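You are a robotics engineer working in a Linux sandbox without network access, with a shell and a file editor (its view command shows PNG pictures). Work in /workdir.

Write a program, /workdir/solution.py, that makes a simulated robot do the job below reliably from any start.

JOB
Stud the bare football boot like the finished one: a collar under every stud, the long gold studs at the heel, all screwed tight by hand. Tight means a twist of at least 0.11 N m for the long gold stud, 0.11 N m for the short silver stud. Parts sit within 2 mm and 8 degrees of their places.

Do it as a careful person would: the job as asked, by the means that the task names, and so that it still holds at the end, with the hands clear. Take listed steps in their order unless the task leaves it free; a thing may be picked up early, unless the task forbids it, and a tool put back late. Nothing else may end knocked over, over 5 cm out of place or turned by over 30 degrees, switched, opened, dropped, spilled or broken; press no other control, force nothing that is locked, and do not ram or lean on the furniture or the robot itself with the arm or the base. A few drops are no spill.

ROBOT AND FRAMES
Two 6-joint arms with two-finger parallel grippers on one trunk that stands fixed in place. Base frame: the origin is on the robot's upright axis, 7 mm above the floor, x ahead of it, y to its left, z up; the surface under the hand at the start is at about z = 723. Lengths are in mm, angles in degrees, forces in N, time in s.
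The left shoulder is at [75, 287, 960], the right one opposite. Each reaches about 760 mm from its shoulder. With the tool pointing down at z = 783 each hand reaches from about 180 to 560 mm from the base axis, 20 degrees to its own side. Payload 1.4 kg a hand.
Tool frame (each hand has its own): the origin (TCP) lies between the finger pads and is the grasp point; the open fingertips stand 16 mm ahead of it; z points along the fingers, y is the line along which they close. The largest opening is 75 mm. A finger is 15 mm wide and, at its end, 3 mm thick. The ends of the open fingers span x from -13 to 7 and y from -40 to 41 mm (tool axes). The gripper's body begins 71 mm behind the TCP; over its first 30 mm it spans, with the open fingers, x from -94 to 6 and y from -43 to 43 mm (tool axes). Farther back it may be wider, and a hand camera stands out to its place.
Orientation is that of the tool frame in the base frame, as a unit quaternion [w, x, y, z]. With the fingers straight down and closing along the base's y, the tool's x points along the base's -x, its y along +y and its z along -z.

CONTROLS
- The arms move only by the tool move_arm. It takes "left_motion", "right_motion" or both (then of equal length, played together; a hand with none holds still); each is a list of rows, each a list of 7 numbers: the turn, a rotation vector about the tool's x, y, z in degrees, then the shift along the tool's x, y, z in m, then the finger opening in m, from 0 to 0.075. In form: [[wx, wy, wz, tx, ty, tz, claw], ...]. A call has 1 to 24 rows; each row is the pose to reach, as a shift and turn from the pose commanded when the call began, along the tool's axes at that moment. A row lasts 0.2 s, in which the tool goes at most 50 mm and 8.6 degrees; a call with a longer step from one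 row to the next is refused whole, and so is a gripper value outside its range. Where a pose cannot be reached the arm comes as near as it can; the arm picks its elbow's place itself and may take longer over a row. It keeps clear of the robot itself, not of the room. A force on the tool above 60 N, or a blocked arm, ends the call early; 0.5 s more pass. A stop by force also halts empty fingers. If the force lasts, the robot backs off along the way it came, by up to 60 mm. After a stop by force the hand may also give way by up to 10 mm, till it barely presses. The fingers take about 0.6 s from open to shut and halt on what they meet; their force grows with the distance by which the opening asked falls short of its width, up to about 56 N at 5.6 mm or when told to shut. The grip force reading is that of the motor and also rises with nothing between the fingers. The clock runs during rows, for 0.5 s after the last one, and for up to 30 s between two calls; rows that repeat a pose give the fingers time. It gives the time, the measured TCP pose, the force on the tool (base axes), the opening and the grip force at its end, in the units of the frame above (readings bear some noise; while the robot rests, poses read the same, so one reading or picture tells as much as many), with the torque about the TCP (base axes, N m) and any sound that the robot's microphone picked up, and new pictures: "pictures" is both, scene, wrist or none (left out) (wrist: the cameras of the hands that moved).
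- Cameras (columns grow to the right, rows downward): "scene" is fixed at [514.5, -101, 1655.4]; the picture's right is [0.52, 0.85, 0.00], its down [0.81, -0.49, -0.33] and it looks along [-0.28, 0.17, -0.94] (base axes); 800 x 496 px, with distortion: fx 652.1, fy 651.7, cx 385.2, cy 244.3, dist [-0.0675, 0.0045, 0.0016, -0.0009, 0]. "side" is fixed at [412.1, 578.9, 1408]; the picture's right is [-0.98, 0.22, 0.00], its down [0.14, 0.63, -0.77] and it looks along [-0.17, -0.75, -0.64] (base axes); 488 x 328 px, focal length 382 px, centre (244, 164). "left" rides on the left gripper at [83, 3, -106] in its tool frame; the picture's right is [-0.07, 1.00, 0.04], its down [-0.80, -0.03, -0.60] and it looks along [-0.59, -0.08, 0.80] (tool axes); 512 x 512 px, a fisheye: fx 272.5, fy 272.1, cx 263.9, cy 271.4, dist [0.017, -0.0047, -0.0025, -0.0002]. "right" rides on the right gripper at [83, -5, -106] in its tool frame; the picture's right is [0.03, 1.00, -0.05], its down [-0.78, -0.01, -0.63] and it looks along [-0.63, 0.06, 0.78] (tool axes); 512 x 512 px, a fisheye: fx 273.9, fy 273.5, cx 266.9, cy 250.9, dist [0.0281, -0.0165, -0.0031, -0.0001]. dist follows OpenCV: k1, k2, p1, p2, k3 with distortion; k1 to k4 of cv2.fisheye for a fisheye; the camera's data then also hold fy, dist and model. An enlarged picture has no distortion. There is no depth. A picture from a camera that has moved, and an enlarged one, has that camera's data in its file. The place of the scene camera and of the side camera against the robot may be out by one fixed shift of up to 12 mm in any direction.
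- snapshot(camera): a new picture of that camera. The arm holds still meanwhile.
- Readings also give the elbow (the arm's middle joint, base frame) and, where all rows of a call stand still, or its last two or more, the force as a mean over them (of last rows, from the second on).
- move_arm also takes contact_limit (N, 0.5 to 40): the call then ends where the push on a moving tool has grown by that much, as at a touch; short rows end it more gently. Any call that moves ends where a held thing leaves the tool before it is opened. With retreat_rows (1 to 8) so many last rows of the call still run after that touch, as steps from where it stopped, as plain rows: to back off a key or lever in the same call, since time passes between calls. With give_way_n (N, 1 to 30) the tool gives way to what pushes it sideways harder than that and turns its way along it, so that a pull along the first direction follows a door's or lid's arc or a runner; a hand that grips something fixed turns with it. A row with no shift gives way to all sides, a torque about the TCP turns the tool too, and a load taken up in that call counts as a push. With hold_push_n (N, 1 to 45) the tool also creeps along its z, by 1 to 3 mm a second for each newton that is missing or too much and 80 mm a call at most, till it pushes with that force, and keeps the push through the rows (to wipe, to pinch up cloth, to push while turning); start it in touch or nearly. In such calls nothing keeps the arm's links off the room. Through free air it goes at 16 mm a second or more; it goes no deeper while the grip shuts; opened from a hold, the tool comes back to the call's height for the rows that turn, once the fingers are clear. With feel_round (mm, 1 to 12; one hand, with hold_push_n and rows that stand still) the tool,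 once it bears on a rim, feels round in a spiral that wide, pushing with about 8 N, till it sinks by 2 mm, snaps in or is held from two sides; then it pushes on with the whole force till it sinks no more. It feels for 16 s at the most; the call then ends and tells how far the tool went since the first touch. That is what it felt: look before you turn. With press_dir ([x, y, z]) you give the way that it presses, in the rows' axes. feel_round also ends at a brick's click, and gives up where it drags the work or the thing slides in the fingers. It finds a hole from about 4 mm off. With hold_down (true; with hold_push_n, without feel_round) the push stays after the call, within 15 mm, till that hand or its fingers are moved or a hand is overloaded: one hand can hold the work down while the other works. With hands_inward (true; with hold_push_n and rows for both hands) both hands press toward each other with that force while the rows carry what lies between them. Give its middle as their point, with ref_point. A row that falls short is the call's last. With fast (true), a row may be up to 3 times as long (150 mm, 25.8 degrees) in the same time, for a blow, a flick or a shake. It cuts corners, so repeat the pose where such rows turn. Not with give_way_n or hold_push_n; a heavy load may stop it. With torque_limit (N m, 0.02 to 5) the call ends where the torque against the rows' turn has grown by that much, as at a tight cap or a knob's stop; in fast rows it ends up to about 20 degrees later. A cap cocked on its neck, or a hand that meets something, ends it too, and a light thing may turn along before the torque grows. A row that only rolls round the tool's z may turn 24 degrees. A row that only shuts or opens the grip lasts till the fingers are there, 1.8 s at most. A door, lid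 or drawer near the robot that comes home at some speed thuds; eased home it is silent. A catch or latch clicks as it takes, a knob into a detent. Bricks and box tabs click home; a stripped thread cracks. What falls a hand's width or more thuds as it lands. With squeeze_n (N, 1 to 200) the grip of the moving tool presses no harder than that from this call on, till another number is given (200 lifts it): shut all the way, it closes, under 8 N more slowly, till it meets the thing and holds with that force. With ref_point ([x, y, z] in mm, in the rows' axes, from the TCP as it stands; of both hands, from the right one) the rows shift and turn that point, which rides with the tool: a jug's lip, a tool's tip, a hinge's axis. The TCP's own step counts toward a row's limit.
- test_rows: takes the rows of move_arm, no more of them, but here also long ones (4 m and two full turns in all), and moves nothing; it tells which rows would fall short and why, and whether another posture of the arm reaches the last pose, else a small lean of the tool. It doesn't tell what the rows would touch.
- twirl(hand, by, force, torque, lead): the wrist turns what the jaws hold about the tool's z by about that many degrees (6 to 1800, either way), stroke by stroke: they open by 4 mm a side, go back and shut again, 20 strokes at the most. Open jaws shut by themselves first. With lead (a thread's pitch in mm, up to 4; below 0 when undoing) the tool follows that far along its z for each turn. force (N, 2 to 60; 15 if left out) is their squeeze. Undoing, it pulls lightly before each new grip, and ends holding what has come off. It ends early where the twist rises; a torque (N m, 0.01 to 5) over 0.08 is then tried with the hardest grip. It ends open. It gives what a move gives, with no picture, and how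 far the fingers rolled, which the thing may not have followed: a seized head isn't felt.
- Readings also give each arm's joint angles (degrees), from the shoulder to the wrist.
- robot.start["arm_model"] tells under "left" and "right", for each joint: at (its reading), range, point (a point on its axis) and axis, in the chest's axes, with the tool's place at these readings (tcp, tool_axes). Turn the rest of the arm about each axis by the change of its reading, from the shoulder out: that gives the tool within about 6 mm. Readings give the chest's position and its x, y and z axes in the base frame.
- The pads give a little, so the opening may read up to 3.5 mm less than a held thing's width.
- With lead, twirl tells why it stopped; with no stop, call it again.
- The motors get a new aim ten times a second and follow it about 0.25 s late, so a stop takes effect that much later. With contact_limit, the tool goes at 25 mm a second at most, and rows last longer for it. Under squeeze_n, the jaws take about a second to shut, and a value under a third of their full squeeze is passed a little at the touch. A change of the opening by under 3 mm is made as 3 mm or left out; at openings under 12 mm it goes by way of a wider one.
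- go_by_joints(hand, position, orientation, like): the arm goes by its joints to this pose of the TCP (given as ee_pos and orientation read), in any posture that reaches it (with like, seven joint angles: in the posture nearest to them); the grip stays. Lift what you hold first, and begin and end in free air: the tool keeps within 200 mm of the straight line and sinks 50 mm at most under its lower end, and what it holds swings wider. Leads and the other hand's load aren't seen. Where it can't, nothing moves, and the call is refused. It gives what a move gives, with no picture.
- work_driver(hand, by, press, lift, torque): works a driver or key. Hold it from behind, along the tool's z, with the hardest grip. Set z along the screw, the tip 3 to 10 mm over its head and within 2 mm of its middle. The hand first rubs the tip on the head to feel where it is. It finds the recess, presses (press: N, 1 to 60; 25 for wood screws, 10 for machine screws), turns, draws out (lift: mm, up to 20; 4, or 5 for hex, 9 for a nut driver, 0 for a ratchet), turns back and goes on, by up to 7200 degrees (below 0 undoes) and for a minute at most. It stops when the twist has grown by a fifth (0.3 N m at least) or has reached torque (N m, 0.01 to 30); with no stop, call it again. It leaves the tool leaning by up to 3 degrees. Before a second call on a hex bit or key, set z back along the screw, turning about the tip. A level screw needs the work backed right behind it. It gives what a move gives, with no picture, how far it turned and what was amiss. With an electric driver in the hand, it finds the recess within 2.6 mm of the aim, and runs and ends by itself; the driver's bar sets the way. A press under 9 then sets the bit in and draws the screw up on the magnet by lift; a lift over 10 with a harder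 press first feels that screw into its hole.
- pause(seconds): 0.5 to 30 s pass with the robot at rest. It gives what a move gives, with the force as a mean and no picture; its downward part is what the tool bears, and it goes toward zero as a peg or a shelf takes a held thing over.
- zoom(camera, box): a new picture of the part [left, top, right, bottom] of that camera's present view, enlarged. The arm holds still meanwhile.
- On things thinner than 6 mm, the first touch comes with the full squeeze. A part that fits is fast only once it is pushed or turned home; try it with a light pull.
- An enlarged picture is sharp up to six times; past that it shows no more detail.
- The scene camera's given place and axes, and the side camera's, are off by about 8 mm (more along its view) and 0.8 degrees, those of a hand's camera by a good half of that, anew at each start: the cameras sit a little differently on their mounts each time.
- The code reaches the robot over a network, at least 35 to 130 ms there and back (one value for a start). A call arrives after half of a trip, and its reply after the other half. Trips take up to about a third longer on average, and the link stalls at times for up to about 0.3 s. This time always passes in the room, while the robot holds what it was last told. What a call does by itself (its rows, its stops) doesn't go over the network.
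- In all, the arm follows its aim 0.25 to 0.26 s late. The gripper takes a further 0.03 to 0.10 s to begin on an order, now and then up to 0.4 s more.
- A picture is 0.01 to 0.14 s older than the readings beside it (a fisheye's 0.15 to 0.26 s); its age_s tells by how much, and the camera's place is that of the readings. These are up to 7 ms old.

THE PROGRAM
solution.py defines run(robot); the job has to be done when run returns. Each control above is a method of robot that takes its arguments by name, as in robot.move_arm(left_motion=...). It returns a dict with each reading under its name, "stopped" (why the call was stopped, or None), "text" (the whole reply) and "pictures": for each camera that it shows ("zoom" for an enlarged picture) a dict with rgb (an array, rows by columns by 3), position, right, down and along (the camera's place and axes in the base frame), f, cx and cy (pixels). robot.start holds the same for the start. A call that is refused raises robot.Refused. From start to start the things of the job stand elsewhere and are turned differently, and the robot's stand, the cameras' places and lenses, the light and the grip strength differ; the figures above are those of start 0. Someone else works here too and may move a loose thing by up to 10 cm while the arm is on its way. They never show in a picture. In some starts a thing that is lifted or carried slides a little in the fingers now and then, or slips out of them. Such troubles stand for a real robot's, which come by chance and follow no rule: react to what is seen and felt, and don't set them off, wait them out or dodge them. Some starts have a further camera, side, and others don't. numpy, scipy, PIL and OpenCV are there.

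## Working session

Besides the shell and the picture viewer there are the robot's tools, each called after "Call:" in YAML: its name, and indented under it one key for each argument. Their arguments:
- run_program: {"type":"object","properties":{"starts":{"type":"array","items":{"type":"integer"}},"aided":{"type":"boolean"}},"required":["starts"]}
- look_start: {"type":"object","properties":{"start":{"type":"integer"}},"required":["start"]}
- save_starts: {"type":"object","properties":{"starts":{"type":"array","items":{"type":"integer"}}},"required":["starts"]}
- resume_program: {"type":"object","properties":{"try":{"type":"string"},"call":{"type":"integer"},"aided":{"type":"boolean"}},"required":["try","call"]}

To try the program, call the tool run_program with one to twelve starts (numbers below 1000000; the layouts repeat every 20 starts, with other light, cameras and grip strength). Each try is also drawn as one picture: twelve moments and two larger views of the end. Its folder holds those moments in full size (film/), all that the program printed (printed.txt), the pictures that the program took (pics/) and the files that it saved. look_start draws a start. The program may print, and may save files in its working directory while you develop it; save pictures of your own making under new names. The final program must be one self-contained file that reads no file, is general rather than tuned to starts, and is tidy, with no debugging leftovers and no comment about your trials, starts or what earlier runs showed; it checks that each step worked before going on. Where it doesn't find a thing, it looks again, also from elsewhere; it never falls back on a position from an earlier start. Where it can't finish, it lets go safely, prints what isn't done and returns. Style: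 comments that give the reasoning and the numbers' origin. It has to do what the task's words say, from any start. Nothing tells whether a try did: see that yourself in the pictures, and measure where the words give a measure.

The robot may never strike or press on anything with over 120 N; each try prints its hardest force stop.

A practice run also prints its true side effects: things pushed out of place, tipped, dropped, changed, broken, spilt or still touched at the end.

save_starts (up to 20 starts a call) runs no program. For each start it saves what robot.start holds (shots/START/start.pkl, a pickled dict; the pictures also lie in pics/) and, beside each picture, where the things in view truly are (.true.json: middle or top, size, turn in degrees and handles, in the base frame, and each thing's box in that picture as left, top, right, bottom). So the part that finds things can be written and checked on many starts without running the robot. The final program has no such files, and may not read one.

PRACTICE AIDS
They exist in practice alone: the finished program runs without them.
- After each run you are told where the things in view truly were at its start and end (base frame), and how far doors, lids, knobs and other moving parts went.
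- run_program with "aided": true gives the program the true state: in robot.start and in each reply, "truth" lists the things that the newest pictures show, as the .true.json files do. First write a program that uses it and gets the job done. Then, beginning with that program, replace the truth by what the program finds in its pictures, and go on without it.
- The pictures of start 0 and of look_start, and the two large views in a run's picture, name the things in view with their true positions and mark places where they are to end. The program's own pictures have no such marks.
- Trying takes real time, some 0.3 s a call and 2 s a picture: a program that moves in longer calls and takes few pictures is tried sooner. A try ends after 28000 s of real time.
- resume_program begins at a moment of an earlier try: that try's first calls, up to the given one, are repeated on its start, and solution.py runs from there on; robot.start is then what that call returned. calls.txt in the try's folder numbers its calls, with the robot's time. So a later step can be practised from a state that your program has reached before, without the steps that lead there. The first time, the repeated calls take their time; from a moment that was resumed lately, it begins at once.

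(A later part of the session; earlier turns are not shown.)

```bash
cd /workdir && cat dev/src/60_space.py dev/src/65_parts.py
```

```text
# ---------------------------------------------------------------------------------------------
# Keeping clear of things
# ---------------------------------------------------------------------------------------------


def box(xs, ys, zs, rounding=0.0):
    """An upright obstacle as one row: middle, half sizes, the radius of its upright edges."""
    bounds = np.array([xs, ys, zs], float)
    return np.r_[bounds.mean(1), np.ptp(bounds, axis=1) / 2 - [rounding, rounding, 0], rounding]


def post(point, radius, low, high):
    return np.r_[point[:2], (low + high) / 2, 0, 0, (high - low) / 2, radius]


def distances(points, boxes):
    """From each point to each box; below zero inside."""
    beyond = np.abs(points[..., None, :] - boxes[:, :3]) - boxes[:, 3:6]
    across = (np.hypot(np.maximum(beyond[..., 0], 0), np.maximum(beyond[..., 1], 0))
              + np.minimum(np.maximum(beyond[..., 0], beyond[..., 1]), 0) - boxes[:, 6])
    return (np.hypot(np.maximum(across, 0), np.maximum(beyond[..., 2], 0))
            + np.minimum(np.maximum(across, beyond[..., 2]), 0))


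BOARD = box((-140.5, 140.5), (-309.5, 309.5), (-40, 0), 8)
RACK = box((-95.5, -69.5), (-302, -37), (-40, 12))
TABLE = box((-260, 900), (-900, 900), (-300, TABLE_Z))
BOOT = np.array([box((35, 111), (-165, -17), (66, 146), 34), box((24, 122), (-247, -120), (90, 146), 46),
                 box((37, 109), (-274, -190), (106, 146), 35), *(post(at, 11.5, 140, at[2]) for at in SOCKETS)])
STAND = np.array([box((19, 127), (-216, -28), (-40, 9), 16), post([73, -75], 26, 0, 90)])
TO_FINISHED = np.r_[0, 305.0, np.zeros(5)]
FIXTURES = np.vstack([
    TABLE, BOARD, RACK, BOOT, STAND, BOOT + TO_FINISHED, STAND + TO_FINISHED,
    *(post(socket, 9.2, 140, socket[2] + COLLAR.top + GOLD.top) for socket in FINISHED_SOCKETS),
    *(post(socket, 4.7, 140, socket[2] + BUSH.top) for socket in SOCKETS),
    *(post(peg, 7, 0, 11) for peg in PEGS),
    box((-2000, 2000), (-1200, -590), (-900, 2000)),  # the wall beside the table
    box((190, 900), (-900, 900), (300, 2000))])  # the cabinet over it
# In the base frame: the zones round the shoulder plate, its pole and the arms' feet that the robot keeps out of.
TRUNK = np.array([box((-300, 184), (-460, 460), (0, 880)), box((-300, 60), (-90, 90), (0, 2000)),
                  post([60, 300], 100, 0, 960), post([60, -300], 100, 0, 960)])


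def hand_balls(gap):
    """Balls that cover the hand, in the grip frame: rows of x, y, z and radius."""
    balls = []
    # A finger's sections: how far back, its two edges and its thickness there.
    for z, near, far, thick in ((0, 0, -13.5, 3), (-6, 0.8, -19, 4), (-14, 1.8, -26, 5), (-24, 3, -35, 6),
                                (-37, 5, -47, 8), (-52, 9, -62, 14), (-61, 9, -78, 16), (-68, 9, -97, 18)):
        for x in np.linspace(near, far, int((near - far) / (5 - z / 4)) + 2):
            balls += [(x, side * (gap / 2 + y), z, 0) for side in (1, -1) for y in (0, thick)]
    balls += [(x, y, -100, 18) for x in (-87, -62, -37, -12) for y in (-36, -12, 12, 36)]  # the body
    balls += [(-50, 0, z, 34) for z in (-135, -165, -195)]  # its motor
    balls += [(x, 0, -133, 8) for x in range(0, 80, 12)] + [(87, 0, -133, 17)]  # the camera on its stalk
    balls = np.array(balls, float)
    balls[:, 3] += 0.025 * norm(balls[:, :3])  # the hand may lean by a degree and a half
    return balls


class Space:
    """The room that one arm has among the fixtures, the loose things and the other arm."""

    TRAVEL_ROOM = 16  # a moving arm strays up to 10 mm from its path

    def __init__(self, arm, other, things, gap, held=None):
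        self.arm, self.calibration = arm, arm.calibration
        boxes = [FIXTURES]
        for thing in things:
            for solid in thing.shape.solids:
                corners = carry(thing.frame, solid.ends.reshape(-1, 3))
                low, high = corners.min(0), corners.max(0)
                boxes.append(post((low + high) / 2, norm((corners - (low + high) / 2)[:, :2]).max(), low[2], high[2]))
        self.boxes = np.vstack(boxes).astype(np.float32)
        self.hand = hand_balls(gap * self.calibration.scale) / self.calibration.scale
        if held:
            self.hand = np.vstack([self.hand, *([*carry(held.frame, z * Z), 3] for z in (held.shape.bottom + 3, 3))])
        outer = hand_balls(other.width)[::4] / self.calibration.scale
        self.other = np.vstack([self.arm_balls(other, other.angles),
                                np.c_[carry(other.grip, outer[:, :3]), outer[:, 3] + 25]])

    def arm_balls(self, arm, angles):
        """Balls along the upper arm, the forearm and the wrist."""
        _, points, _ = arm.chain.links(angles + self.calibration.bend(arm.hand, angles))
        joints = carry(self.calibration.on_board(pose()), points / self.calibration.scale)
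        shares = [(1, 0), (1, 0.3), (1, 0.6), (2, 0), (2, 0.25), (2, 0.5), (2, 0.75), (3, 0), (4, 0), (5, 0)]
        middles = np.stack([joints[..., k, :] * (1 - part) + joints[..., min(k + 1, 5), :] * part
                            for k, part in shares], -2)
        return np.concatenate([middles, np.full(middles.shape[:-1] + (1,), 52.0)], -1)

    @staticmethod
    def room_among(points, radii, boxes):
        room = np.full(len(points), 60.0)
        low, high = points.min(1) - radii.max(), points.max(1) + radii.max()
        for row in boxes:
            half = row[3:6] + [row[6], row[6], 0]
            near = np.maximum(low - row[:3] - half, row[:3] - half - high).max(1) < room
            if near.any():
                room[near] = np.minimum(room[near], (distances(points[near], row[None])[..., 0] - radii).min(1))
        return room

    def hand_room(self, grips):
        """The gap between the hand and the nearest thing, for each of the grip frames."""
        # The fingertips are meant to come down to the floor, so they count as 3 mm higher.
        points = carry(grips, self.hand[:, :3]) + np.outer(np.interp(self.hand[:, 2], [-14, 0], [0, 3]), Z)
        return self.room_among(np.float32(points), np.float32(self.hand[:, 3]), self.boxes)

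    def room(self, angles):
        """The gap between the whole arm and the nearest thing, for each row of joint angles."""
        room, real = np.full(len(angles), -np.inf), np.isfinite(angles[:, 0])
        if real.any():
            grips, limbs = self.calibration.grip(self.arm.hand, angles[real]), self.arm_balls(self.arm, angles[real])
            coarse = self.hand[(self.hand[:, 3] > 8) | (self.hand[:, 2] == 0)]
            points = np.concatenate([limbs[..., :3], carry(grips, coarse[:, :3])], 1)
            radii = np.r_[limbs[0, :, 3], coarse[:, 3]]
            on_base = carry(self.calibration.on_base(pose()), points * self.calibration.scale)
            to_other = norm(points[:, :, None] - self.other[:, :3]) - radii[:, None] - self.other[:, 3]
            to_own = norm(points[:, 8:, None] - points[:, None, :3]) - radii[8:, None] - 72  # hand to upper arm
            room[real] = np.min([self.hand_room(grips), self.room_among(limbs[..., :3], limbs[0, :, 3], FIXTURES),
                                 self.room_among(on_base[:, 5:], radii[5:], TRUNK),
                                 to_other.min((1, 2)) - 15, to_own.min((1, 2))], 0)
        return room

    def passable(self, start, goal, needed):
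        count = int(np.abs(goal - start) @ [9, 9, 7, 4, 4, 2] / 14) + 2  # mm a degree, so a test each 14 mm at most
        return self.room(np.linspace(start, goal, count)).min() >= needed

    def route(self, goal, random):
        """Joint angles to go through to the goal: straight if that is clear, else by way of two
        random trees that grow from both ends till they meet."""
        start = self.arm.angles
        needed = min(self.TRAVEL_ROOM, self.room(np.array([start, goal])).min() - 1)
        if self.passable(start, goal, needed):
            return [goal]
        trees = [[[start]], [[goal]]]
        for attempt in range(1500):
            grown, facing = trees[attempt % 2], trees[1 - attempt % 2]
            guess = start + (goal - start) * random.random() + random.normal([0, -12, -5, 0, 0, 0], 10 + attempt / 20)
            guess = np.clip(guess, self.arm.chain.low + [6, 6, 30, 6, 20, 6], self.arm.chain.high - [6, 6, 25, 6, 20, 6])
            branch = min(grown, key=lambda path: norm(path[-1] - guess))
            guess = branch[-1] + (guess - branch[-1]) * min(1, 35 / norm(guess - branch[-1]))
            if not self.passable(branch[-1], guess, needed):
                continue
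            grown.append(branch + [guess])
            partner = min(facing, key=lambda path: norm(path[-1] - guess))
            if self.passable(guess, partner[-1], needed):
                path = (grown[-1] + partner[::-1])[::-1 if attempt % 2 else 1]
                for k in range(len(path) - 2, 0, -1):
                    if self.passable(path[k - 1], path[k + 1], needed):
                        del path[k]
                return path[1:]
        raise Setback(f"no clear way was found for the {self.arm.hand} arm")

    def way_out(self, grips):
        """For each grip frame, the best short straight shift that gets the hand into the open, and
        the room that it has there."""
        best, shifts = np.full(len(grips), -np.inf), np.zeros((len(grips), 3))
        tight = np.minimum(self.hand_room(grips), 3) - 0.5
        for back, out in ((0, 0), (1, 0), (0, 1), (0, 2.5)):
            open_ = np.nonzero(best < self.TRAVEL_ROOM)[0]
            way = 36 * unit(Z - back * grips[open_, :3, 2] - out * X)
            room = self.room(self.arm.solve(shift(way) @ grips[open_]))
            for share in (0.15, 0.5):
                room[self.hand_room(shift(share * way) @ grips[open_]) < tight[open_] + 4 * share] = -np.inf
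            better = room > best[open_]
            best[open_[better]], shifts[open_[better]] = room[better], way[better]
            if (best >= self.TRAVEL_ROOM).all():
                break
        return shifts, best


# ---------------------------------------------------------------------------------------------
# Recognising loose parts
# ---------------------------------------------------------------------------------------------

# What a part can lie on, from the top down.
FLOORS = np.vstack([BOOT[:3], BOOT[:3] + TO_FINISHED, RACK, STAND[0], STAND[0] + TO_FINISHED, BOARD, TABLE])
SEEN = 10  # mm of evidence; a whole part in plain view gives 20 to 70


def floor_hit(eye, ray, height):
    """Where a line of sight first comes so low over a floor."""
    hits = eye + np.outer(FLOORS[:, 2] + FLOORS[:, 5] + height - eye[2], ray / min(ray[2], -1e-3))
    real = (distances(hits, FLOORS).diagonal() < height + 0.2) & ((hits - eye) @ ray > 0)
    return hits[np.r_[real[:-1], True].argmax()]


def resting(shape, rotation, eye, ray):
    """The part so turned, with its waist on a line of sight, on the floor or in the rack's hole there."""
    part = Thing(shape, pose(rotation))
    waist = floor_hit(eye, ray, part.waist[2] - part.corners[:, 2].min())
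    if shape is not COLLAR and part.axis[2] > 0.9:
        sunk = floor_hit(eye, ray, part.waist[2])
        if norm(RACK_HOLES + part.waist - sunk).min() < 3:
            waist = sunk
    return Thing(shape, pose(rotation, waist - part.waist))


def has_its_colour(picture, part):
    """Red against blue is about 1 for silver, 2 for the wooden rack, 3 for a collar and over 5 for
    gold, which may mirror so much wood that green does not tell it from a collar."""
    inside = part.shape.corners[part.shape.corners[:, 2] >= 0] * 0.75 + Z
    red, green, blue = np.median(picture.colours(picture.pixels(carry(part.frame, inside))), axis=0) + 4
    if part.shape is COLLAR:
        return red > 1.4 * green and green < 3.4 * blue
    return red > 3.3 * blue and green > 2.3 * blue if part.shape is GOLD else red < 1.7 * blue


def recognise(picture, shape, point, radius):
    """The part that best explains the picture, resting in any way within radius mm of a point, and
    the evidence for it."""
    eye = place_of(picture.frame)
    ray = unit(point - eye)
    spins = [0] if shape is COLLAR else [0, 12, 24, 36, 48]
    best = (Thing(shape, shift(point)), 0.0)
    for lean, yaws in ((0, spins), (180, spins), *((90, sector) for sector in np.arange(0, 360, 7.5).reshape(6, -1))):
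        guesses = [resting(shape, about(Z, yaw) @ about(Y, lean), eye, ray) for yaw in yaws]
        _, guess, moved = picture.best_match(guesses, radius)
        guess = resting(shape, axes_of(guess.frame), eye, picture.rays(picture.pixels(guess.waist) + moved)[0])
        if has_its_colour(picture, guess) and picture.shows(guess.corners).mean() > 0.6:
            part = picture.fit(guess, [1, 1, 0.1, 0.5, 0.5, 5])
            best = max(best, (part, picture.evidence(part)), key=lambda pair: pair[1])
    return best
```

```bash
cd /workdir && cat dev/src/70_bench.py dev/src/75_search.py
```

```text
# ---------------------------------------------------------------------------------------------
# The bench: both arms, the cameras and what is known of the things
# ---------------------------------------------------------------------------------------------

FOLDED = np.array([0.0, -28, 110, 68, 90, 0])  # the hand drawn in, 15 cm above the boots
SOLES = [Thing(Shape("boot", [block((45, 101), (-250, -35), (112, 143))]), shift(y * Y)) for y in (0, 305)]
FINISHED_STUDS = [Thing(GOLD if socket[1] > 200 else SILVER, shift(socket + COLLAR.top * Z))
                  for socket in FINISHED_SOCKETS]
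STOCK = [Thing(COLLAR, shift(at)) for at in PEGS]
FINGER_ROOTS = Shape("finger", [block((-60, 3), (-60, 60), (-40, -17))])


def attitude(yaw, tilt):
    """The hand's axes: heading that way on the board, with the fingers swung forward from straight
    down by the tilt. Its camera then looks level at a tilt of 52 degrees, and straight down at -38."""
    return about(Z, yaw) @ about(Y, 180 - np.asarray(tilt))


def grid(*ranges):
    return [values.ravel() for values in np.meshgrid(*ranges, indexing="ij")]


class Bench:
    def __init__(self, robot):
        self.robot, self.random = robot, np.random.default_rng(0)
        self.calibration = Calibration(robot.start)
        self.arms = {hand: Arm(robot, hand, self.calibration) for hand in HANDS}
        self.lenses = {name: Picture(robot.start["pictures"][name]) for name in (*HANDS, "scene")}
        self.fixed_marks = ([Thing(COLLAR, shift(at)) for at in FINISHED_SOCKETS]
                            + [Thing(BUSH, shift(at)) for at in SOCKETS]
                            + [Thing(RACK_HOLE, shift(at)) for at in RACK_HOLES])
        self.loose = list(STOCK)  # as last seen
        self.fitted = {}  # by socket, "collar" and "stud"
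        self.held = None  # the part in the working hand, in its grip frame
        self.working, self.surveyed = None, []

    @property
    def things(self):
        return self.loose + list(self.fitted.values())

    @property
    def carried(self):
        """The held part, in the board's frame."""
        return Thing(self.held.shape, self.working.grip @ self.held.frame)

    # Looking

    def angles_of(self, name):
        return self.arms[name].angles if name in HANDS else None

    def lens(self, name):
        """The camera's whole view as it stands now, to tell where things will show."""
        self.lenses[name].frame = self.calibration.camera(name, self.angles_of(name))
        return self.lenses[name]

    def picture(self, name, point=None, radius=0):
        """A new picture: the whole view, or one enlarged to so many millimetres round a point."""
        lens = self.lens(name)
        if point is None:
            picture = Picture(self.robot.snapshot(camera=name)["pictures"][name])
        else:
            half = lens.size * np.clip(radius * lens.grain(point) / lens.size[1], 1 / 12, 0.4)
            middle = np.clip(lens.pixels(point), half, lens.size - half)
            window = np.rint(np.r_[middle - half, middle + half]).astype(int).tolist()
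            picture = Picture(self.robot.zoom(camera=name, box=window)["pictures"]["zoom"])
        picture.frame = lens.frame
        picture.screens = SOLES + FINISHED_STUDS + [finger for arm in self.arms.values() for finger in arm.fingers()]
        return picture

    def marks(self):
        """The things whose places are known: those of the board itself, and collars on pegs and bushes."""
        return (self.fixed_marks + [part for part in self.loose if part in STOCK]
                + [part for part in self.fitted.values() if part.shape is COLLAR])

    def orange_marks(self):
        return np.array([mark.middle for mark in self.marks() if mark.shape is COLLAR])

    def take_bearings(self, name, picture):
        """Corrects the calibration by the known marks in a picture; gives how many were seen."""
        angles, screens, seen = self.angles_of(name), picture.screens, []
        parts = self.things + ([self.carried] if self.held else [])
        for mark in self.marks():
            if (np.abs(picture.pixels(mark.middle) / picture.size - 0.5) < 0.5).all():
                picture.screens = screens + [part for part in parts if part is not mark]
                pixel = picture.sight(mark, min(8, 1.5 + 3 * self.calibration.doubt(name, angles, mark.middle)))
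                if pixel is not None:
                    seen.append((mark.middle, pixel, 0.07 if mark in self.fixed_marks else 0.15))
        picture.screens = screens
        if seen:
            points, pixels, errors = map(np.array, zip(*seen))
            errors = np.hypot(0.2, errors * picture.grain(points))
            self.calibration.learn_marks(name, angles, picture, points, pixels, errors)
        return len(seen)

    def look(self, point):
        """Takes the working hand's bearings and gives its close view of a point."""
        hand = self.working.hand
        self.take_bearings(hand, self.picture(hand))
        picture = self.picture(hand, point)
        self.take_bearings(hand, picture)
        return picture

    def find_board(self, name):
        picture = self.picture(name)
        return (self.calibration.find_board(name, self.angles_of(name), picture, self.orange_marks())
                and self.take_bearings(name, picture) >= 6)

    # Getting about

    def other(self, arm):
        return self.arms["left" if arm.hand == "right" else "right"]

    def space(self, arm, gap=None, ignoring=()):
        things = [thing for thing in self.things if thing not in ignoring]
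        held = self.held if arm is self.working else None
        return Space(arm, self.other(arm), things, arm.gap if gap is None else gap, held)

    def travel(self, arm, angles):
        arm.follow(self.space(arm).route(angles, self.random))

    def park(self, arm):
        """Folds the arm and swings it outward, as far as the wall leaves room."""
        places = FOLDED + np.outer([-50, -35, -20, -10, 0], np.eye(6)[0])
        place = places[np.minimum(self.space(arm).room(places), 25).argmax()]
        if np.abs(place - arm.angles).max() > 3:
            self.travel(arm, place)

    def take_up(self, arm):
        """Makes this the arm that works; the other one keeps out of its way."""
        if self.working is not arm:
            self.park(self.other(arm))
            self.working = arm
        if arm not in self.surveyed:
            self.survey(arm)

    def shoulder(self, arm):
        return place_of(self.calibration.on_board(shift(arm.chain.points[0])))

    def heading(self, arm, points):
        """The direction from the arm's shoulder to the points, as a yaw."""
        way = points - self.shoulder(arm)
        return np.degrees(np.arctan2(way[..., 1], way[..., 0]))

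    def begin(self):
        """Draws both hands out of the scene camera's view and finds the board."""
        for arm in self.arms.values():
            if arm.measured[2, 3] < 980:  # beside the boots: straight up first
                arm.follow([arm.chain.solve(shift([-15, 0, 80]) @ arm.measured)], 0.6)
            arm.take_pose(arm.chain.forward(FOLDED))
        for arm in self.arms.values():
            arm.send([FOLDED] * 3)
        if self.find_board("scene"):
            return
        for swing, arm in itertools.product((20, 35, 0), self.arms.values()):
            arm.follow([FOLDED + [swing, 22, -18, 12, 0, 0]])
            found = self.find_board(arm.hand)
            arm.follow([FOLDED])
            if found:
                return
        raise Setback("the board with the boots was not found")

    def survey(self, arm):
        """Calibrates an arm: looks at the board from the postures that it is least sure of."""
        places = self.random.uniform([-220, -300, 190], [60, 250, 300], (1500, 3))
        yaws = self.heading(arm, places) + self.random.uniform(-85, 85, len(places))
        grips = pose(attitude(yaws, self.random.uniform(-30, 45, len(places))), places)
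        views = fingers = 0
        self.calibration.begin_survey()
        for attempt in range(16):
            postures = arm.solve(grips, spare=4)
            postures = postures[self.space(arm).room(postures) > (40 if views < 2 else 25)]
            cameras = self.calibration.camera(arm.hand, postures)
            in_view = (unit(carry(inverse(cameras), self.orange_marks())) @ unit(np.array([0, -0.2, 1])) > 0.74).sum(1)
            postures = postures[in_view >= min(10, np.sort(in_view)[-20:][0])]
            postures = self.random.permutation(postures)[:25]
            ahead = carry(self.calibration.grip(arm.hand, postures), 60 * Z)
            doubts = [self.calibration.doubt(arm.hand, *view) for view in zip(postures, ahead)]
            arm.opening = (64, 22)[attempt % 2]
            self.travel(arm, postures[np.argmax(doubts)])
            if max(doubts) > 2.5:
                views += self.find_board(arm.hand)
            else:
                views += self.take_bearings(arm.hand, self.picture(arm.hand)) >= 6
            if fingers < 4:
                fingers += self.see_fingertips(arm)
            if views >= 8 and fingers >= 4:
                self.surveyed.append(arm)
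                self.calibration.end_survey(arm.hand)
                return
        raise Setback(f"the {arm.hand} hand's camera did not make out the board and its fingertips")

    def see_fingertips(self, arm):
        """Measures where the hand's camera sits against its fingertips."""
        picture = self.picture(arm.hand, carry(arm.grip, -6 * Z), arm.gap / 2 + 18)
        picture.screens = [Thing(FINGER_ROOTS, arm.grip)]
        tips = arm.fingers(detail=1)
        corners = np.array([place_of(tip.frame) for tip in tips])
        seen = [picture.sight(tip, 12) for tip in tips]
        if any(pixel is None for pixel in seen):
            return False
        moves = np.array([pixel - picture.pixels(tip.middle) for pixel, tip in zip(seen, tips)])
        points = np.outer(list(FINGERS), Y) * arm.width / 2
        self.calibration.learn_fingers(arm.hand, picture, points, picture.pixels(corners) + moves)
        return True


# ---------------------------------------------------------------------------------------------
# Searching the bench for the loose parts
# ---------------------------------------------------------------------------------------------

NEEDED = {COLLAR: 6, GOLD: 2, SILVER: 4}


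def lacking(bench):
    """The kinds of which some part is not accounted for."""
    shapes = [part.shape for part in bench.things + [bench.held] if part]
    return [shape for shape, count in NEEDED.items() if shapes.count(shape) < count]


def scan(bench, name):
    """Looks closely at each small unknown thing that a camera sees, and takes the likeliest for
    the parts that are lacking."""
    whole = bench.picture(name)
    bench.take_bearings(name, whole)
    eye, views, finds = place_of(whole.frame), [], []
    known = np.array([thing.middle for thing in bench.things + FINISHED_STUDS] + [*SOCKETS, *FINISHED_SOCKETS])
    for pixel in whole.corner_spots(0.7 if name == "scene" else 1.3)[:150]:
        ray = whole.rays(pixel)[0]
        point = floor_hit(eye, ray, 6)
        if not (-225 < point[0] < 230 and -480 < point[1] < 400 and ray @ whole.frame[:3, 2] > 0.7
                and whole.grain(point) > 0.55 and whole.shows(point[None])[0]
                and norm(np.cross(known - eye, ray)).min() > 12):
            continue
        around = point + 20 * np.array([X, -X, Y, -Y])
        view = next((view for view in views if view.holds(around).all()), None)
        if view is None:
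            view = bench.picture(name, point, 35)
            views.append(view)
        finds += [recognise(view, shape, point, 14) for shape in lacking(bench)]
    for part, evidence in sorted(finds, key=lambda find: -find[1]):
        apart = all(norm(np.cross(thing.waist - eye, unit(part.waist - eye))) > 11 for thing in bench.things)
        if evidence > SEEN and apart and part.shape in lacking(bench):
            bench.loose.append(part)


def search_from_above(bench):
    """Finds the board and the loose parts anew with the scene camera."""
    for arm in bench.arms.values():
        bench.park(arm)
    bench.calibration.loosen_board(1)
    bench.loose = []
    if bench.take_bearings("scene", bench.picture("scene")) < 5:
        bench.find_board("scene")
    view = bench.picture("scene", PEGS.mean(0), 80)
    for collar in STOCK:
        part, evidence = recognise(view, COLLAR, collar.waist, 2)
        if evidence > SEEN and norm(view.pixels(part.waist) - view.pixels(collar.waist)) < 2.5 * view.grain(part.waist):
            bench.loose.append(collar)
    scan(bench, "scene")


def search_by_hand(bench, shape):
    """Takes a hand's camera round the boots, which hide some of the board from above, till it finds
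    a part of that kind."""
    for x, y in ((40, -280), (10, -150), (30, -10), (-140, -280), (-140, -80), (0, 130), (60, -390), (-140, 150)):
        point = np.array([x, y, 0.0])
        arm = min(bench.arms.values(), key=lambda arm: norm(bench.shoulder(arm) - point) - 250 * (arm in bench.surveyed))
        bench.take_up(arm)
        places = point + bench.random.uniform([-160, -140, 50], [40, 140, 220], (800, 3))
        yaws, tilts = bench.random.uniform([-90, -30], [90, 40], (800, 2)).T
        postures = arm.solve(pose(attitude(yaws, tilts), places), spare=4)
        postures = postures[bench.space(arm).room(postures) > 25]
        if len(postures):
            # The point should show just beyond the fingertips, and from not too far.
            seen = carry(inverse(bench.calibration.camera(arm.hand, postures)), point)
            bench.travel(arm, postures[(unit(seen) @ unit(np.array([0, -0.35, 1])) - norm(seen) / 3000).argmax()])
            scan(bench, arm.hand)
        if any(part.shape is shape for part in bench.loose):
            return
```

```bash
cd /workdir && cat dev/e6.py dev/rec.py dev/replay.py dev/build.py dev/t6.py dev/u2.py dev/py
```

```text
def show_cal(b,arm):
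    P('scale',b.calibration.scale*100,'board',b.calibration.get('board'),'eye',b.calibration.get(arm.hand),'fr',arm.friction.ravel(),'kick',arm.kick.ravel())
def bear(b,arm,point=None,r=0,tag=''):
    g=arm.grip;p=b.picture(arm.hand,point,r);n=b.take_bearings(arm.hand,p);P('  bear',tag,n,step_between(g,arm.grip));return p
def best_grasp(b,arm,point,tilts,ignoring,gap,pref=45,spare=2):
    yaw,tilt=grid(np.arange(-70,71,10.),tilts);G=pose(attitude(b.heading(arm,point)+yaw,tilt),point);sp=b.space(arm,gap,ignoring)
    sp.hand=sp.hand[sp.hand[:,2]<-10]
    room=sp.room(arm.solve(G,spare));k=np.argmax(np.minimum(room,6)*10-abs(tilt-pref)*.5-abs(yaw)*.05);P('grasp',yaw[k],tilt[k],room[k]);return G[k]
def settle(b,arm,*a,**k):
    n=len(REC.log);e=arm.settle(*a,**k);P('  settle',len(REC.log)-n,e)
def heading_axes(G): y=unit(G[:3,1]*[1,1,0]);return np.c_[np.cross(y,Z),y,Z]
def pick(b,arm,t,z,gap):
    G=best_grasp(b,arm,carry(t.frame,z*Z),np.arange(30,51,2.),[t],gap,42);arm.opening=gap
    b.travel(arm,arm.solve(shift(40*Z)@G));bear(b,arm)
    arm.glide(shift(10*Z)@G);bear(b,arm);p=bear(b,arm,t.middle+5*Z)
    if t.shape is not COLLAR:
        sc,t2,mv=p.best_match([Thing(t.shape,t.frame@pose(about(Z,a))) for a in range(0,60,10)],3);P('match',sc,mv);t.frame=t2.frame
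    f,sh=fit_pose([p],t,[1,1,1,2,2,20]);P('fit',sh,step_between(t.frame,f.frame))
    arm.glide(shift(1.5*Z)@G,.15);settle(b,arm,G,[.5,.7,.4,2,2,3],heading_axes(G))
    bear(b,arm);p=bear(b,arm,t.middle);f,sh=fit_pose([p],t,[1,1,1,2,2,20]);P('fit',sh,step_between(t.frame,f.frame))
    settle(b,arm,G,[.5,.7,.4,2,2,3],heading_axes(G))
    g=arm.grip;arm.set_fingers(0,25);P('closed',arm.gap,arm.reply[arm.hand+'_grip_force'],step_between(g,arm.grip))
    bear(b,arm);p=b.picture(arm.hand,t.middle);f,sh=fit_pose([p],t,[1,1,1,4,4,20]);P('fit',sh,step_between(t.frame,f.frame))
    b.things.remove(t);b.held=Thing(t.shape,inverse(arm.grip)@f.frame)
    arm.glide(shift(40*Z)@arm.grip,.2);inhand(b,arm)
def inhand(b,arm,p=None):
    t=Thing(b.held.shape,arm.grip@b.held.frame);p=p or b.picture(arm.hand,t.middle);A=heading_axes(arm.grip)
    if t.shape is not COLLAR:
        z=t.frame[:3,2];y=unit(np.cross(z,arm.grip[:3,1]));t.frame[:3,:3]=np.c_[np.cross(y,z),y,z]
    sc,t2,mv=p.best_match([t],3);f,sh=fit_pose([p],p.slid(t,mv,A[:,0]),[.3,.1,1,2,2,10] if t.shape is not COLLAR else [.1,.1,1,1,1,1])
    P('inhand',sh,(step_between(t.frame,f.frame).reshape(2,3)@A).ravel(),'at',(place_of(f.frame)-place_of(arm.grip))@A,'gap',arm.gap);b.held.frame=inverse(arm.grip)@f.frame
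def place(b,arm,foot,hover,sink):
    G=best_grasp(b,arm,foot+12*Z,np.array([42.]),[],arm.gap)
    up=(G@b.held.frame)[:3,2];G=pose(turn(np.degrees(np.cross(up,Z)))@axes_of(G),place_of(G))
    rider=lambda:b.held.frame@shift(b.held.shape.bottom*Z)
    goal=pose(axes_of(G@rider()),foot);G=goal@inverse(rider())
    b.travel(arm,arm.solve(shift(40*Z)@G));bear(b,arm)
    w=-unit(arm.slopes(place_of(rider()),arm.solve(G))[:3,1]);x=unit(np.cross(G[:3,1],w));A=np.c_[x,np.cross(w,x),w];P('way',w)
    arm.glide(shift((hover+2)*w)@G,.2)
    for k in range(4):
        bear(b,arm);p=bear(b,arm,foot+hover*Z);inhand(b,arm,p);e=(place_of(arm.grip@rider())-foot)@A;P(' off',e)
        if k and norm(e[:2])<.35: break
        settle(b,arm,pose(axes_of(G@rider()),foot+hover*w),[.25,.25,2,2,2,5],A,rider())
    arm.follow([arm.angles+np.eye(6)[1]*(e[2]+sink+3)/norm(arm.slopes()[:3,1])],.1);P(' down',(place_of(arm.grip@rider())-foot)@A,arm.reply['text'][-60:])
    bear(b,arm);inhand(b,arm,b.picture(arm.hand,foot+4*Z));P(' down',(place_of(arm.grip@rider())-foot)@A);return A
def tru(b,name,near):
    r=b.robot.snapshot(camera='scene');c=place_of(b.calibration.on_base(shift(near)))
    P('TRUTH',min([t for t in r['truth'] if name in t['name']],key=lambda t:norm(t['centre']-c)))
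def main(robot):
    b=Bench(robot);b.begin();arm=b.arms['right'];show_cal(b,arm);b.take_up(arm);show_cal(b,arm);b.calibration.lessons=None
    S=SOCKETS[4]
    pick(b,arm,b.things[0],.9,32)
    place(b,arm,S+BUSH.top*Z,5,4)
    arm.set_fingers(32);b.held=None;c=Thing(COLLAR,shift(S));p=b.picture(arm.hand,c.middle);f,sh=fit_pose([p],c,[1,1,1,4,4,1]);P('collar',sh,step_between(c.frame,f.frame));b.things.append(c)
    arm.glide(shift(40*Z)@arm.grip,.2);tru(b,'collar',S);show_cal(b,arm)
    C=[place_of(b.calibration.on_board(shift(t['centre']))) for t in robot.start['truth'] if 'silver' in t['name']];c=max(C,key=lambda c:c[2])
    t=Thing(SILVER,shift(RACK_HOLES[norm(RACK_HOLES-c).argmin()]));b.things.append(t)
    pick(b,arm,t,2,28)
    A=place(b,arm,S+BUSH.top*Z,9,3)
    tru(b,'silver',S)
    extra=[20,20,35,56]
    for stroke in range(30):
        top=S+Z*place_of(arm.grip)[2]-Z*S[2];h=b.heading(arm,S)
        G=arm.grip;n=6 if stroke==0 else 12
        path=arm.solve(shift(top)@pose(about(Z,-10.*np.arange(1,n+1)))@shift(-top)@G)
        if stroke>3 and t.frame[2,3]-S[2]-COLLAR.top<.45:
            fine=arm.solve(shift(top)@pose(about(Z,-4.*np.arange(1,31)))@shift(-top)@G)
            for j,q in enumerate(fine):
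                tr=q-(fine[j-1] if j else arm.angles);arm.sides=np.sign(tr);arm.send([q+arm.sides*(arm.PLAY+arm.by_side(arm.friction,arm.sides))])
                tau=(q-arm.angles)*arm.STIFFNESS
                P('   fine',4*j+4,'gap',arm.gap,'lag',step_between(b.calibration.grip(arm.hand,q),arm.grip),'tw',tau@tr/4,arm.reply[arm.hand+'_moment'],arm.reply[arm.hand+'_grip_force'],[l for l in arm.reply['text'].split('\n') if not l.startswith(('time','left','right','chest'))])
            if not extra: break
            sq=extra.pop(0)
        else: arm.follow(path,1.2,wrench=[0,0,-3,0,0,0]);sq=12
        P('turned',place_of(arm.grip)-S,arm.gap,step_between(b.calibration.grip(arm.hand,path[-1]),arm.grip),arm.reply[arm.hand+'_moment'],[l for l in arm.reply['text'].split('\n') if not l.startswith(('time','left','right','chest'))])
        bear(b,arm)
        if b.held: inhand(b,arm);t.frame=arm.grip@b.held.frame;b.held=None;b.things.append(t)
        arm.set_fingers(30);p=bear(b,arm,S+12*Z)
        sc,t2,mv=p.best_match([Thing(t.shape,pose(about(Z,a),[*S[:2],t.frame[2,3]])) for a in range(0,60,6)],3)
        f,sh=fit_pose([p],p.slid(t2,mv,heading_axes(arm.grip)[:,0]),[.5,.5,1,4,4,20]);t.frame=f.frame;P('STUD',sc,sh,step_between(shift(S+COLLAR.top*Z),f.frame))
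        z=max(t.frame[2,3]+1.5,S[2]+COLLAR.top+2.5)
        Gs=pose(attitude(h+np.arange(-50,61,10.),42),[*S[:2],z]);arm.follow(arm.solve(shift(3*Z)@Gs),.8);P('back',step_between(Gs[-1],arm.grip))
        bear(b,arm);settle(b,arm,Gs[-1],[1,.8,.7,2,2,3],heading_axes(Gs[-1]));arm.set_fingers(0,sq);P('closed',arm.gap)
    arm.set_fingers(30);arm.glide(shift(40*Z)@arm.grip,.2);show_cal(b,arm)
import pickle, traceback
np.set_printoptions(precision=2,suppress=True,linewidth=170)
class Rec:
    def __init__(s,r): s.r=r;s.start=r.start;s.Refused=r.Refused;s.log=[];s.n=0;s.keep('start',{},r.start)
    def keep(s,name,kw,o):
        d=dict(o);d['pictures']={k:{a:b for a,b in p.items() if a!='rgb'} for k,p in (o.get('pictures') or {}).items()}
        s.log.append((name,kw,d,s.n));s.n+=bool(d['pictures'])
    def __getattr__(s,name):
        def f(**kw):
            try: o=getattr(s.r,name)(**kw)
            except s.Refused as e: s.log.append((name,kw,str(e),s.n));raise
            s.keep(name,kw,o);return o
        return f
    def save(s):
        if not vars(s.r).get('fake',0): pickle.dump(s.log,open('log.pkl','wb'));open('trace.txt','w').write('\n'.join(TRACE)+'\n')
TRACE=[]
def P(*a):
    t='[%d] '%(len(REC.log)-1)+' '.join('%.2f'%x if isinstance(x,(float,np.floating)) else str(x) for x in a);TRACE.append(t)
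    if vars(REC.r).get('fake',0)>1: print(t)
def run(robot):
    global REC
    REC=Rec(robot)
    try: main(REC)
    except Exception:
        if vars(robot).get('fake',0): raise
        print(traceback.format_exc()[-700:])
    finally: REC.save()
from u2 import *
class End(Exception): pass
class Fake:
    class Refused(Exception): pass
    def __init__(s,d,upto=10**9,fake=1):
        s.d=d;s.log=pickle.load(open(d+'/log.pkl','rb'))[:upto+1];s.k=0;s.fake=fake;s.names=sorted({f.split('_')[0] for f in os.listdir(d+'/pics')},key=int);s.start=s.get(0)
    def get(s,k):
        name,kw,o,n=s.log[k]
        if isinstance(o,str): raise s.Refused(o)
        o=dict(o);o['pictures']={c:dict(p,rgb=cv2.imread(f'{s.d}/pics/{s.names[n]}_{c}.png')[:,:,::-1]) for c,p in o['pictures'].items()};return o
    def __getattr__(s,name):
        def f(**kw):
            s.k+=1
            if s.k>=len(s.log): raise End()
            if s.log[s.k][0]!=name: raise End(f'diverged at {s.k}: {name} vs {s.log[s.k][0]}')
            return s.get(s.k)
        return f
def replay(d,upto=10**9,fake=1,src=None):
    """runs the program on a recorded try; returns (globals, {function name: locals}) at the point where it stops"""
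    g={};exec(compile(open(src or (d+'/solution.py' if os.path.exists(d+'/solution.py') else '/workdir/solution.py')).read(),'sol','exec'),g);L={}
    try: g['run'](Fake(d,upto,fake))
    except Exception as e:
        if not isinstance(e,End): import traceback;traceback.print_exc()
        elif e.args: print(e)
        tb=e.__traceback__
        while tb: L[tb.tb_frame.f_code.co_name]=dict(tb.tb_frame.f_locals);tb=tb.tb_next
    return g,L
def picfile(d,k):
    F=Fake.cache.setdefault(d,None) or Fake(d);Fake.cache[d]=F
    while isinstance(F.log[k][2],str) or not F.log[k][2]['pictures']: k-=1
    return f"{d}/pics/{F.names[F.log[k][3]]}_{list(F.log[k][2]['pictures'])[0]}.png"
Fake.cache={}
def sheet(d,ks,cols=3,size=450,gamma=.75):
    ims=[]
    for k in ks:
        im=cv2.imread(picfile(d,k));f=size/max(im.shape);im=cv2.resize(im,None,fx=f,fy=f,interpolation=cv2.INTER_AREA);o=np.zeros((size,size,3),np.uint8);o[:im.shape[0],:im.shape[1]]=255*(im/255)**gamma
        cv2.putText(o,str(k),(4,16),0,.5,(0,255,255),1);ims.append(o)
    show(ims,cols)
if __name__=='__main__': sheet('/workdir/runs/'+sys.argv[1],[int(a) for a in sys.argv[4:]],int(sys.argv[2]),int(sys.argv[3]))
import sys,glob
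# usage: build.py [extra files...] -> solution.py ; always writes dev/lib.py (src only)
src=''.join(open(f).read() for f in sorted(glob.glob('/workdir/dev/src/*.py')))
open('/workdir/dev/lib.py','w').write(src)
if sys.argv[1:]!=['lib']:
    open('/workdir/solution.py','w').write((src+''.join(open(f).read() for f in sys.argv[1:])).rstrip()+'\n')
from replay import *
def load(s):
    d=f'/workdir/runs/013_start{s}';out,vals=pickle.load(open(d+'/keep.pkl','rb'));F=Fake(d);cal=Calibration(F.start);cal.values=vals;pics=[]
    for k,name,frame,pt,grips in out:
        p=Picture(list(F.get(k)['pictures'].values())[0]);p.frame=frame;p.name=name;p.pt=pt;p.k=k
        p.screens=SOLES+FINISHED_STUDS+[Thing(sh[0],g@shift(sd*gap/2*Y)) for g,gap in grips for sd,sh in FINGERS.items()];pics.append(p)
    B,sc=board(s);Bi=inverse(nudge(pose(),B));T=[(t['name'],carry(Bi,t['centre'])/sc,t['tilt']) for t in truth(s) if t['name'].endswith('stud')]
    return pics,T,cal
if __name__=='__main__':
    ims=[]
    for s in (3,4,6,12,13,18):
        pics,T,cal=load(s);print(s,cal.scale,board(s)[1],open(f'/workdir/runs/013_start{s}/trace.txt').read().split('\n'),[t[2] for t in T])
        for i in (2,5): ims.append(cv2.resize(np.uint8(pics[i].rgb[:,:,::-1]),(500,310),interpolation=cv2.INTER_AREA))
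    show(ims,3)
from lib import *
import pickle,json,glob,time,sys,os
np.set_printoptions(precision=2,suppress=True,linewidth=170)
def data(f):
    p=json.load(open(f[:-4]+'.json'));p['rgb']=cv2.imread(f)[:,:,::-1].copy();return p
def start(s): return pickle.load(open(f'/workdir/shots/{s}/start.pkl','rb'))
def truth(s):
    T={}
    for f in glob.glob(f'/workdir/shots/{s%20}/pics/*.true.json'):
        for t in json.load(open(f))['things']: T[(t['name'],tuple(t['centre']))]=t
    return list(T.values())
def board(s):
    T=truth(s);g=lambda n:[t for t in T if t['name'].startswith(n)]
    b=g('boot work')[0];d=np.array(g('finished')[0]['centre'])-g('bare')[0]['centre']
    return np.array([*b['centre'][:2],g('bare')[0]['foot_top_z'][0],0,0,np.degrees(np.arctan2(d[1],d[0]))-90]),b['size'][0]/620
def draw(p,things,half=None,size=512,centre=None):
    c=p.pixels(things[0].middle if centre is None else centre) if half else p.size/2;h=half*p.grain(things[0].middle if centre is None else centre) if half else p.size.max()/2;k=size/2/h
    im=cv2.warpAffine(p.rgb,np.c_[k*np.eye(2),size/2-k*c],(size,size),flags=cv2.INTER_CUBIC);im=np.uint8(255*(np.clip(im,0,255)/255)**.75)[:,:,::-1].copy()
    for t in things:
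        for u in p.outline(t,2)[1]: cv2.circle(im,tuple(np.int32(((u-c)*k+size/2)*16)),12,(255,0,255),-1,cv2.LINE_AA,4)
    return im
def show(ims,cols=3,f='/tmp/m.png'):
    ims=list(ims);ims+=[ims[0]*0]*(-len(ims)%cols);cv2.imwrite(f,np.vstack([np.hstack(ims[i:i+cols]) for i in range(0,len(ims),cols)]))
#!/bin/bash
OMP_NUM_THREADS=1 OPENBLAS_NUM_THREADS=1 PYTHONPATH=/workdir/dev:/workdir:$PYTHONPATH exec python3 "$@"
```

```bash
cd /workdir; cat dev/e8.py; ls runs/012_start2; cat runs/012_start2/trace.txt | head -70
```

```text
def main(robot):
    b=Bench(robot);b.begin();arm=b.arms['right'];b.take_up(arm);b.calibration.lessons=None;b.park(arm);out=[]
    def keep(name,p,pt): out.append((len(REC.log)-1,name,p.frame,pt,[(a.grip,a.gap) for a in b.arms.values()]))
    p=b.picture('scene');P(b.take_bearings('scene',p));keep('scene',p,None)
    for x,y in zip(*grid([-150,-30.],[-340,-210,-80,50.])):
        pt=np.array([x,y,0]);keep('scene',b.picture('scene',pt,95),pt)
    for y in (-260,-120):
        places=b.random.uniform([-220,y-100,60],[0,y+100,160],(600,3));G=pose(attitude(b.random.uniform(-60,60,600),b.random.uniform(-20,30,600)),places)
        q=arm.solve(G,4);q=q[b.space(arm).room(q)>25];C=b.calibration.camera('right',q);pt=np.array([10,y,0]);k=(unit(carry(inverse(C),pt))@unit(np.array([0,-.45,1]))).argmax()
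        b.travel(arm,q[k]);p=b.picture('right');P(b.take_bearings('right',p));keep('right',p,None)
        for x in (-130,0):
            pt=np.array([x,y,0]);keep('right',b.picture('right',pt,95),pt)
    pickle.dump((out,b.calibration.values),open('keep.pkl','wb'))
calls.txt
film
film.png
log.pkl
pics
printed.txt
solution.py
trace.txt
[5] scale 100.95 board [406.07 -19.49 739.07   0.05  -0.04 -10.64] eye [0. 0. 0. 0. 0. 0.] fr [0.48 1.25 1.05 1.1  0.85 0.7  0.48 1.25 1.05 1.1  0.85 0.7 ] kick [0.9  1.9  1.7  1.45 1.1  1.   0.9  1.5  1.3  1.35 1.1  1.  ]
[29] scale 100.35 board [388.05 -23.11 735.11  -0.04   0.51 -11.01] eye [ 0.81  1.47  2.52 -0.45 -0.1   0.21] fr [0.43 1.1  1.42 1.11 0.89 0.75 0.41 1.25 1.09 1.06 0.88 0.72] kick [0.9  1.9  1.7  1.45 1.1  1.   0.9  1.5  1.3  1.35 1.1  1.  ]
[29] grasp 10.00 42.00 12.71
[31]   bear  8 [ 0.03  0.51  0.94  0.14 -0.15  0.19]
[33]   bear  5 [-0.2   0.37 -0.01  0.06  0.05 -0.04]
[34]   bear  2 [ 0.06  0.03  0.04  0.02  0.01 -0.03]
[34] fit 0.96 [-0.12 -0.13 -0.27 -0.15  0.07 -2.77]
[39]   settle 4 0.68
[40]   bear  5 [ 0.5   0.15  0.13  0.05 -0.02 -0.07]
[41]   bear  3 [ 0.06  0.02 -0.01 -0.01  0.03 -0.03]
[41] fit 0.93 [-0.01  0.42 -0.42  0.14  0.07 -1.29]
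[41]   settle 0 0.37
[43] closed 15.94 24.70 [ 0.06  0.19  0.1   0.06 -0.04  0.02]
[44]   bear  4 [-0.05 -0.13 -0.01 -0.01  0.03 -0.03]
[45] fit 0.97 [-0.08 -0.52 -0.11  0.85  1.72  2.66]
[47] inhand 1.00 [ 0.03 -0.01  0.   -0.03  0.17  0.02] at [-0.51  0.19 -1.15] gap 15.94
[47] grasp 0.00 42.00 22.45
[49]   bear  15 [ 0.08 -0.2   0.59 -0.06 -0.02 -0.02]
[49] way [0.19 0.1  0.98]
[51]   bear  14 [-0.12  1.19  0.12  0.3   0.07  0.06]
[52]   bear  2 [ 0.11  0.02 -0.07  0.02 -0.01  0.03]
[52] inhand 0.95 [ 0.05 -0.05 -0.06 -0.16  0.28  0.  ] at [-0.48  0.12 -1.2 ] gap 15.93
[52]  off [0.31 2.37 3.94]
[61]   settle 9 0.56
[62]   bear  14 [ 0.07  0.04  0.15  0.12  0.06 -0.13]
[63]   bear  2 [ 0.07  0.   -0.08  0.01 -0.    0.02]
[63] inhand 0.98 [ 0.07  0.01 -0.02 -0.02 -0.01 -0.01] at [-0.4   0.1  -1.22] gap 15.92
[63]  off [0.28 0.13 5.34]
[64]  down [ 0.78 -0.13 -4.14] : [[1.0, 0.0, 0.0001], [0.0, 1.0, 0.0], [-0.0001, 0.0, 1.0]]
[65]   bear  14 [-0.28  0.04 -0.02 -0.04  0.06 -0.  ]
[66] inhand 0.98 [ 0.05 -0.03 -0.05 -0.07 -0.73  0.18] at [-0.38  0.08 -1.26] gap 15.92
[66]  down [ 0.62  0.   -4.25]
[68] collar 0.88 [-0.29  0.19 -0.36 -0.16  0.26 -0.7 ]
[70] TRUTH {'name': 'stud collar', 'centre': [408.0, -204.0, 891.0], 'size': [18.0, 18.0, 9.0], 'yaw': -139.0, 'tilt': 0, 'foot_top_z': [886.0, 895.0]}
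[70] scale 100.51 board [388.45 -22.61 734.54  -0.05   0.5  -11.03] eye [ 0.91  1.57  2.55 -0.4  -0.14  0.18] fr [0.48 1.04 1.45 1.16 0.9  0.74 0.41 1.17 1.04 1.13 0.81 0.71] kick [0.9  1.55 1.7  1.81 1.1  0.86 0.9  1.01 1.3  1.39 1.1  0.94]
[70] grasp 60.00 42.00 10.66
[73]   bear  9 [ 0.28  0.44 -0.05 -0.18 -0.06 -0.01]
[75]   bear  8 [-0.39 -0.14 -0.03 -0.23  0.38 -0.31]
[76]   bear  0 [ 0.  0.  0.  0. -0.  0.]
[76] match 0.41 [0. 0.]
[76] fit 0.72 [ 0.04 -0.01 -0.06  0.19  0.63 -0.17]
[79]   settle 2 0.94
[80]   bear  7 [-0.83  0.14 -0.09 -0.03  0.16  0.07]
[81]   bear  0 [0. 0. 0. 0. 0. 0.]
[81] fit 0.69 [-0.08 -0.08  0.08  0.37  1.06  0.17]
[82]   settle 1 0.30
[85] closed 11.13 22.40 [ 0.02 -0.   -0.11  0.02 -0.03 -0.  ]
[86]   bear  8 [-0.03  0.21  0.03 -0.06  0.16 -0.11]
[87] fit 0.45 [ 0.22 -0.21  0.62  0.61  0.3  -2.7 ]
[89] inhand 0.84 [ 0.32  0.13 -0.    0.55 -0.73 -1.01] at [-0.22  0.06 -1.38] gap 11.13
[89] grasp 0.00 42.00 16.25
[91]   bear  15 [ 0.43 -1.35  0.02 -0.09  0.   -0.4 ]
[91] way [0.19 0.1  0.98]
[93]   bear  14 [-0.56  1.44  0.36  0.14  0.02  0.25]
[94]   bear  2 [ 0.05 -0.    0.04 -0.   -0.01  0.01]
[94] inhand 0.92 [ 0.1  -0.01 -0.12 -0.01  1.32 -0.96] at [-0.16  0.05 -1.5 ] gap 11.12
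[94]  off [ 1.08  1.78 11.15]
[97]   settle 3 1.00
[98]   bear  14 [ 0.31 -1.03 -0.05 -0.12 -0.   -0.04]
[99]   bear  2 [ 0.07 -0.02  0.04 -0.   -0.01  0.02]
[99] inhand 0.86 [ 0.12  0.01 -0.04 -0.05  0.1  -0.79] at [-0.06  0.01 -1.54] gap 11.12
[99]  off [-0.07 -0.98  8.82]
[100]   settle 1 0.74
[101]   bear  14 [-0.11  0.18 -0.09  0.08  0.07 -0.07]
[102]   bear  2 [ 0.03 -0.   -0.01  0.    0.    0.01]
[102] inhand 0.92 [ 0.1  -0.   -0.05 -0.11 -0.06 -0.78] at [ 0.04  0.03 -1.59] gap 11.12
[102]  off [0.09 0.39 8.84]
[103]   settle 1 0.56
[104]   bear  14 [ 0.    0.01 -0.06 -0.09 -0.03  0.17]
[105]   bear  2 [ 0.05 -0.    0.05 -0.   -0.01  0.01]
```

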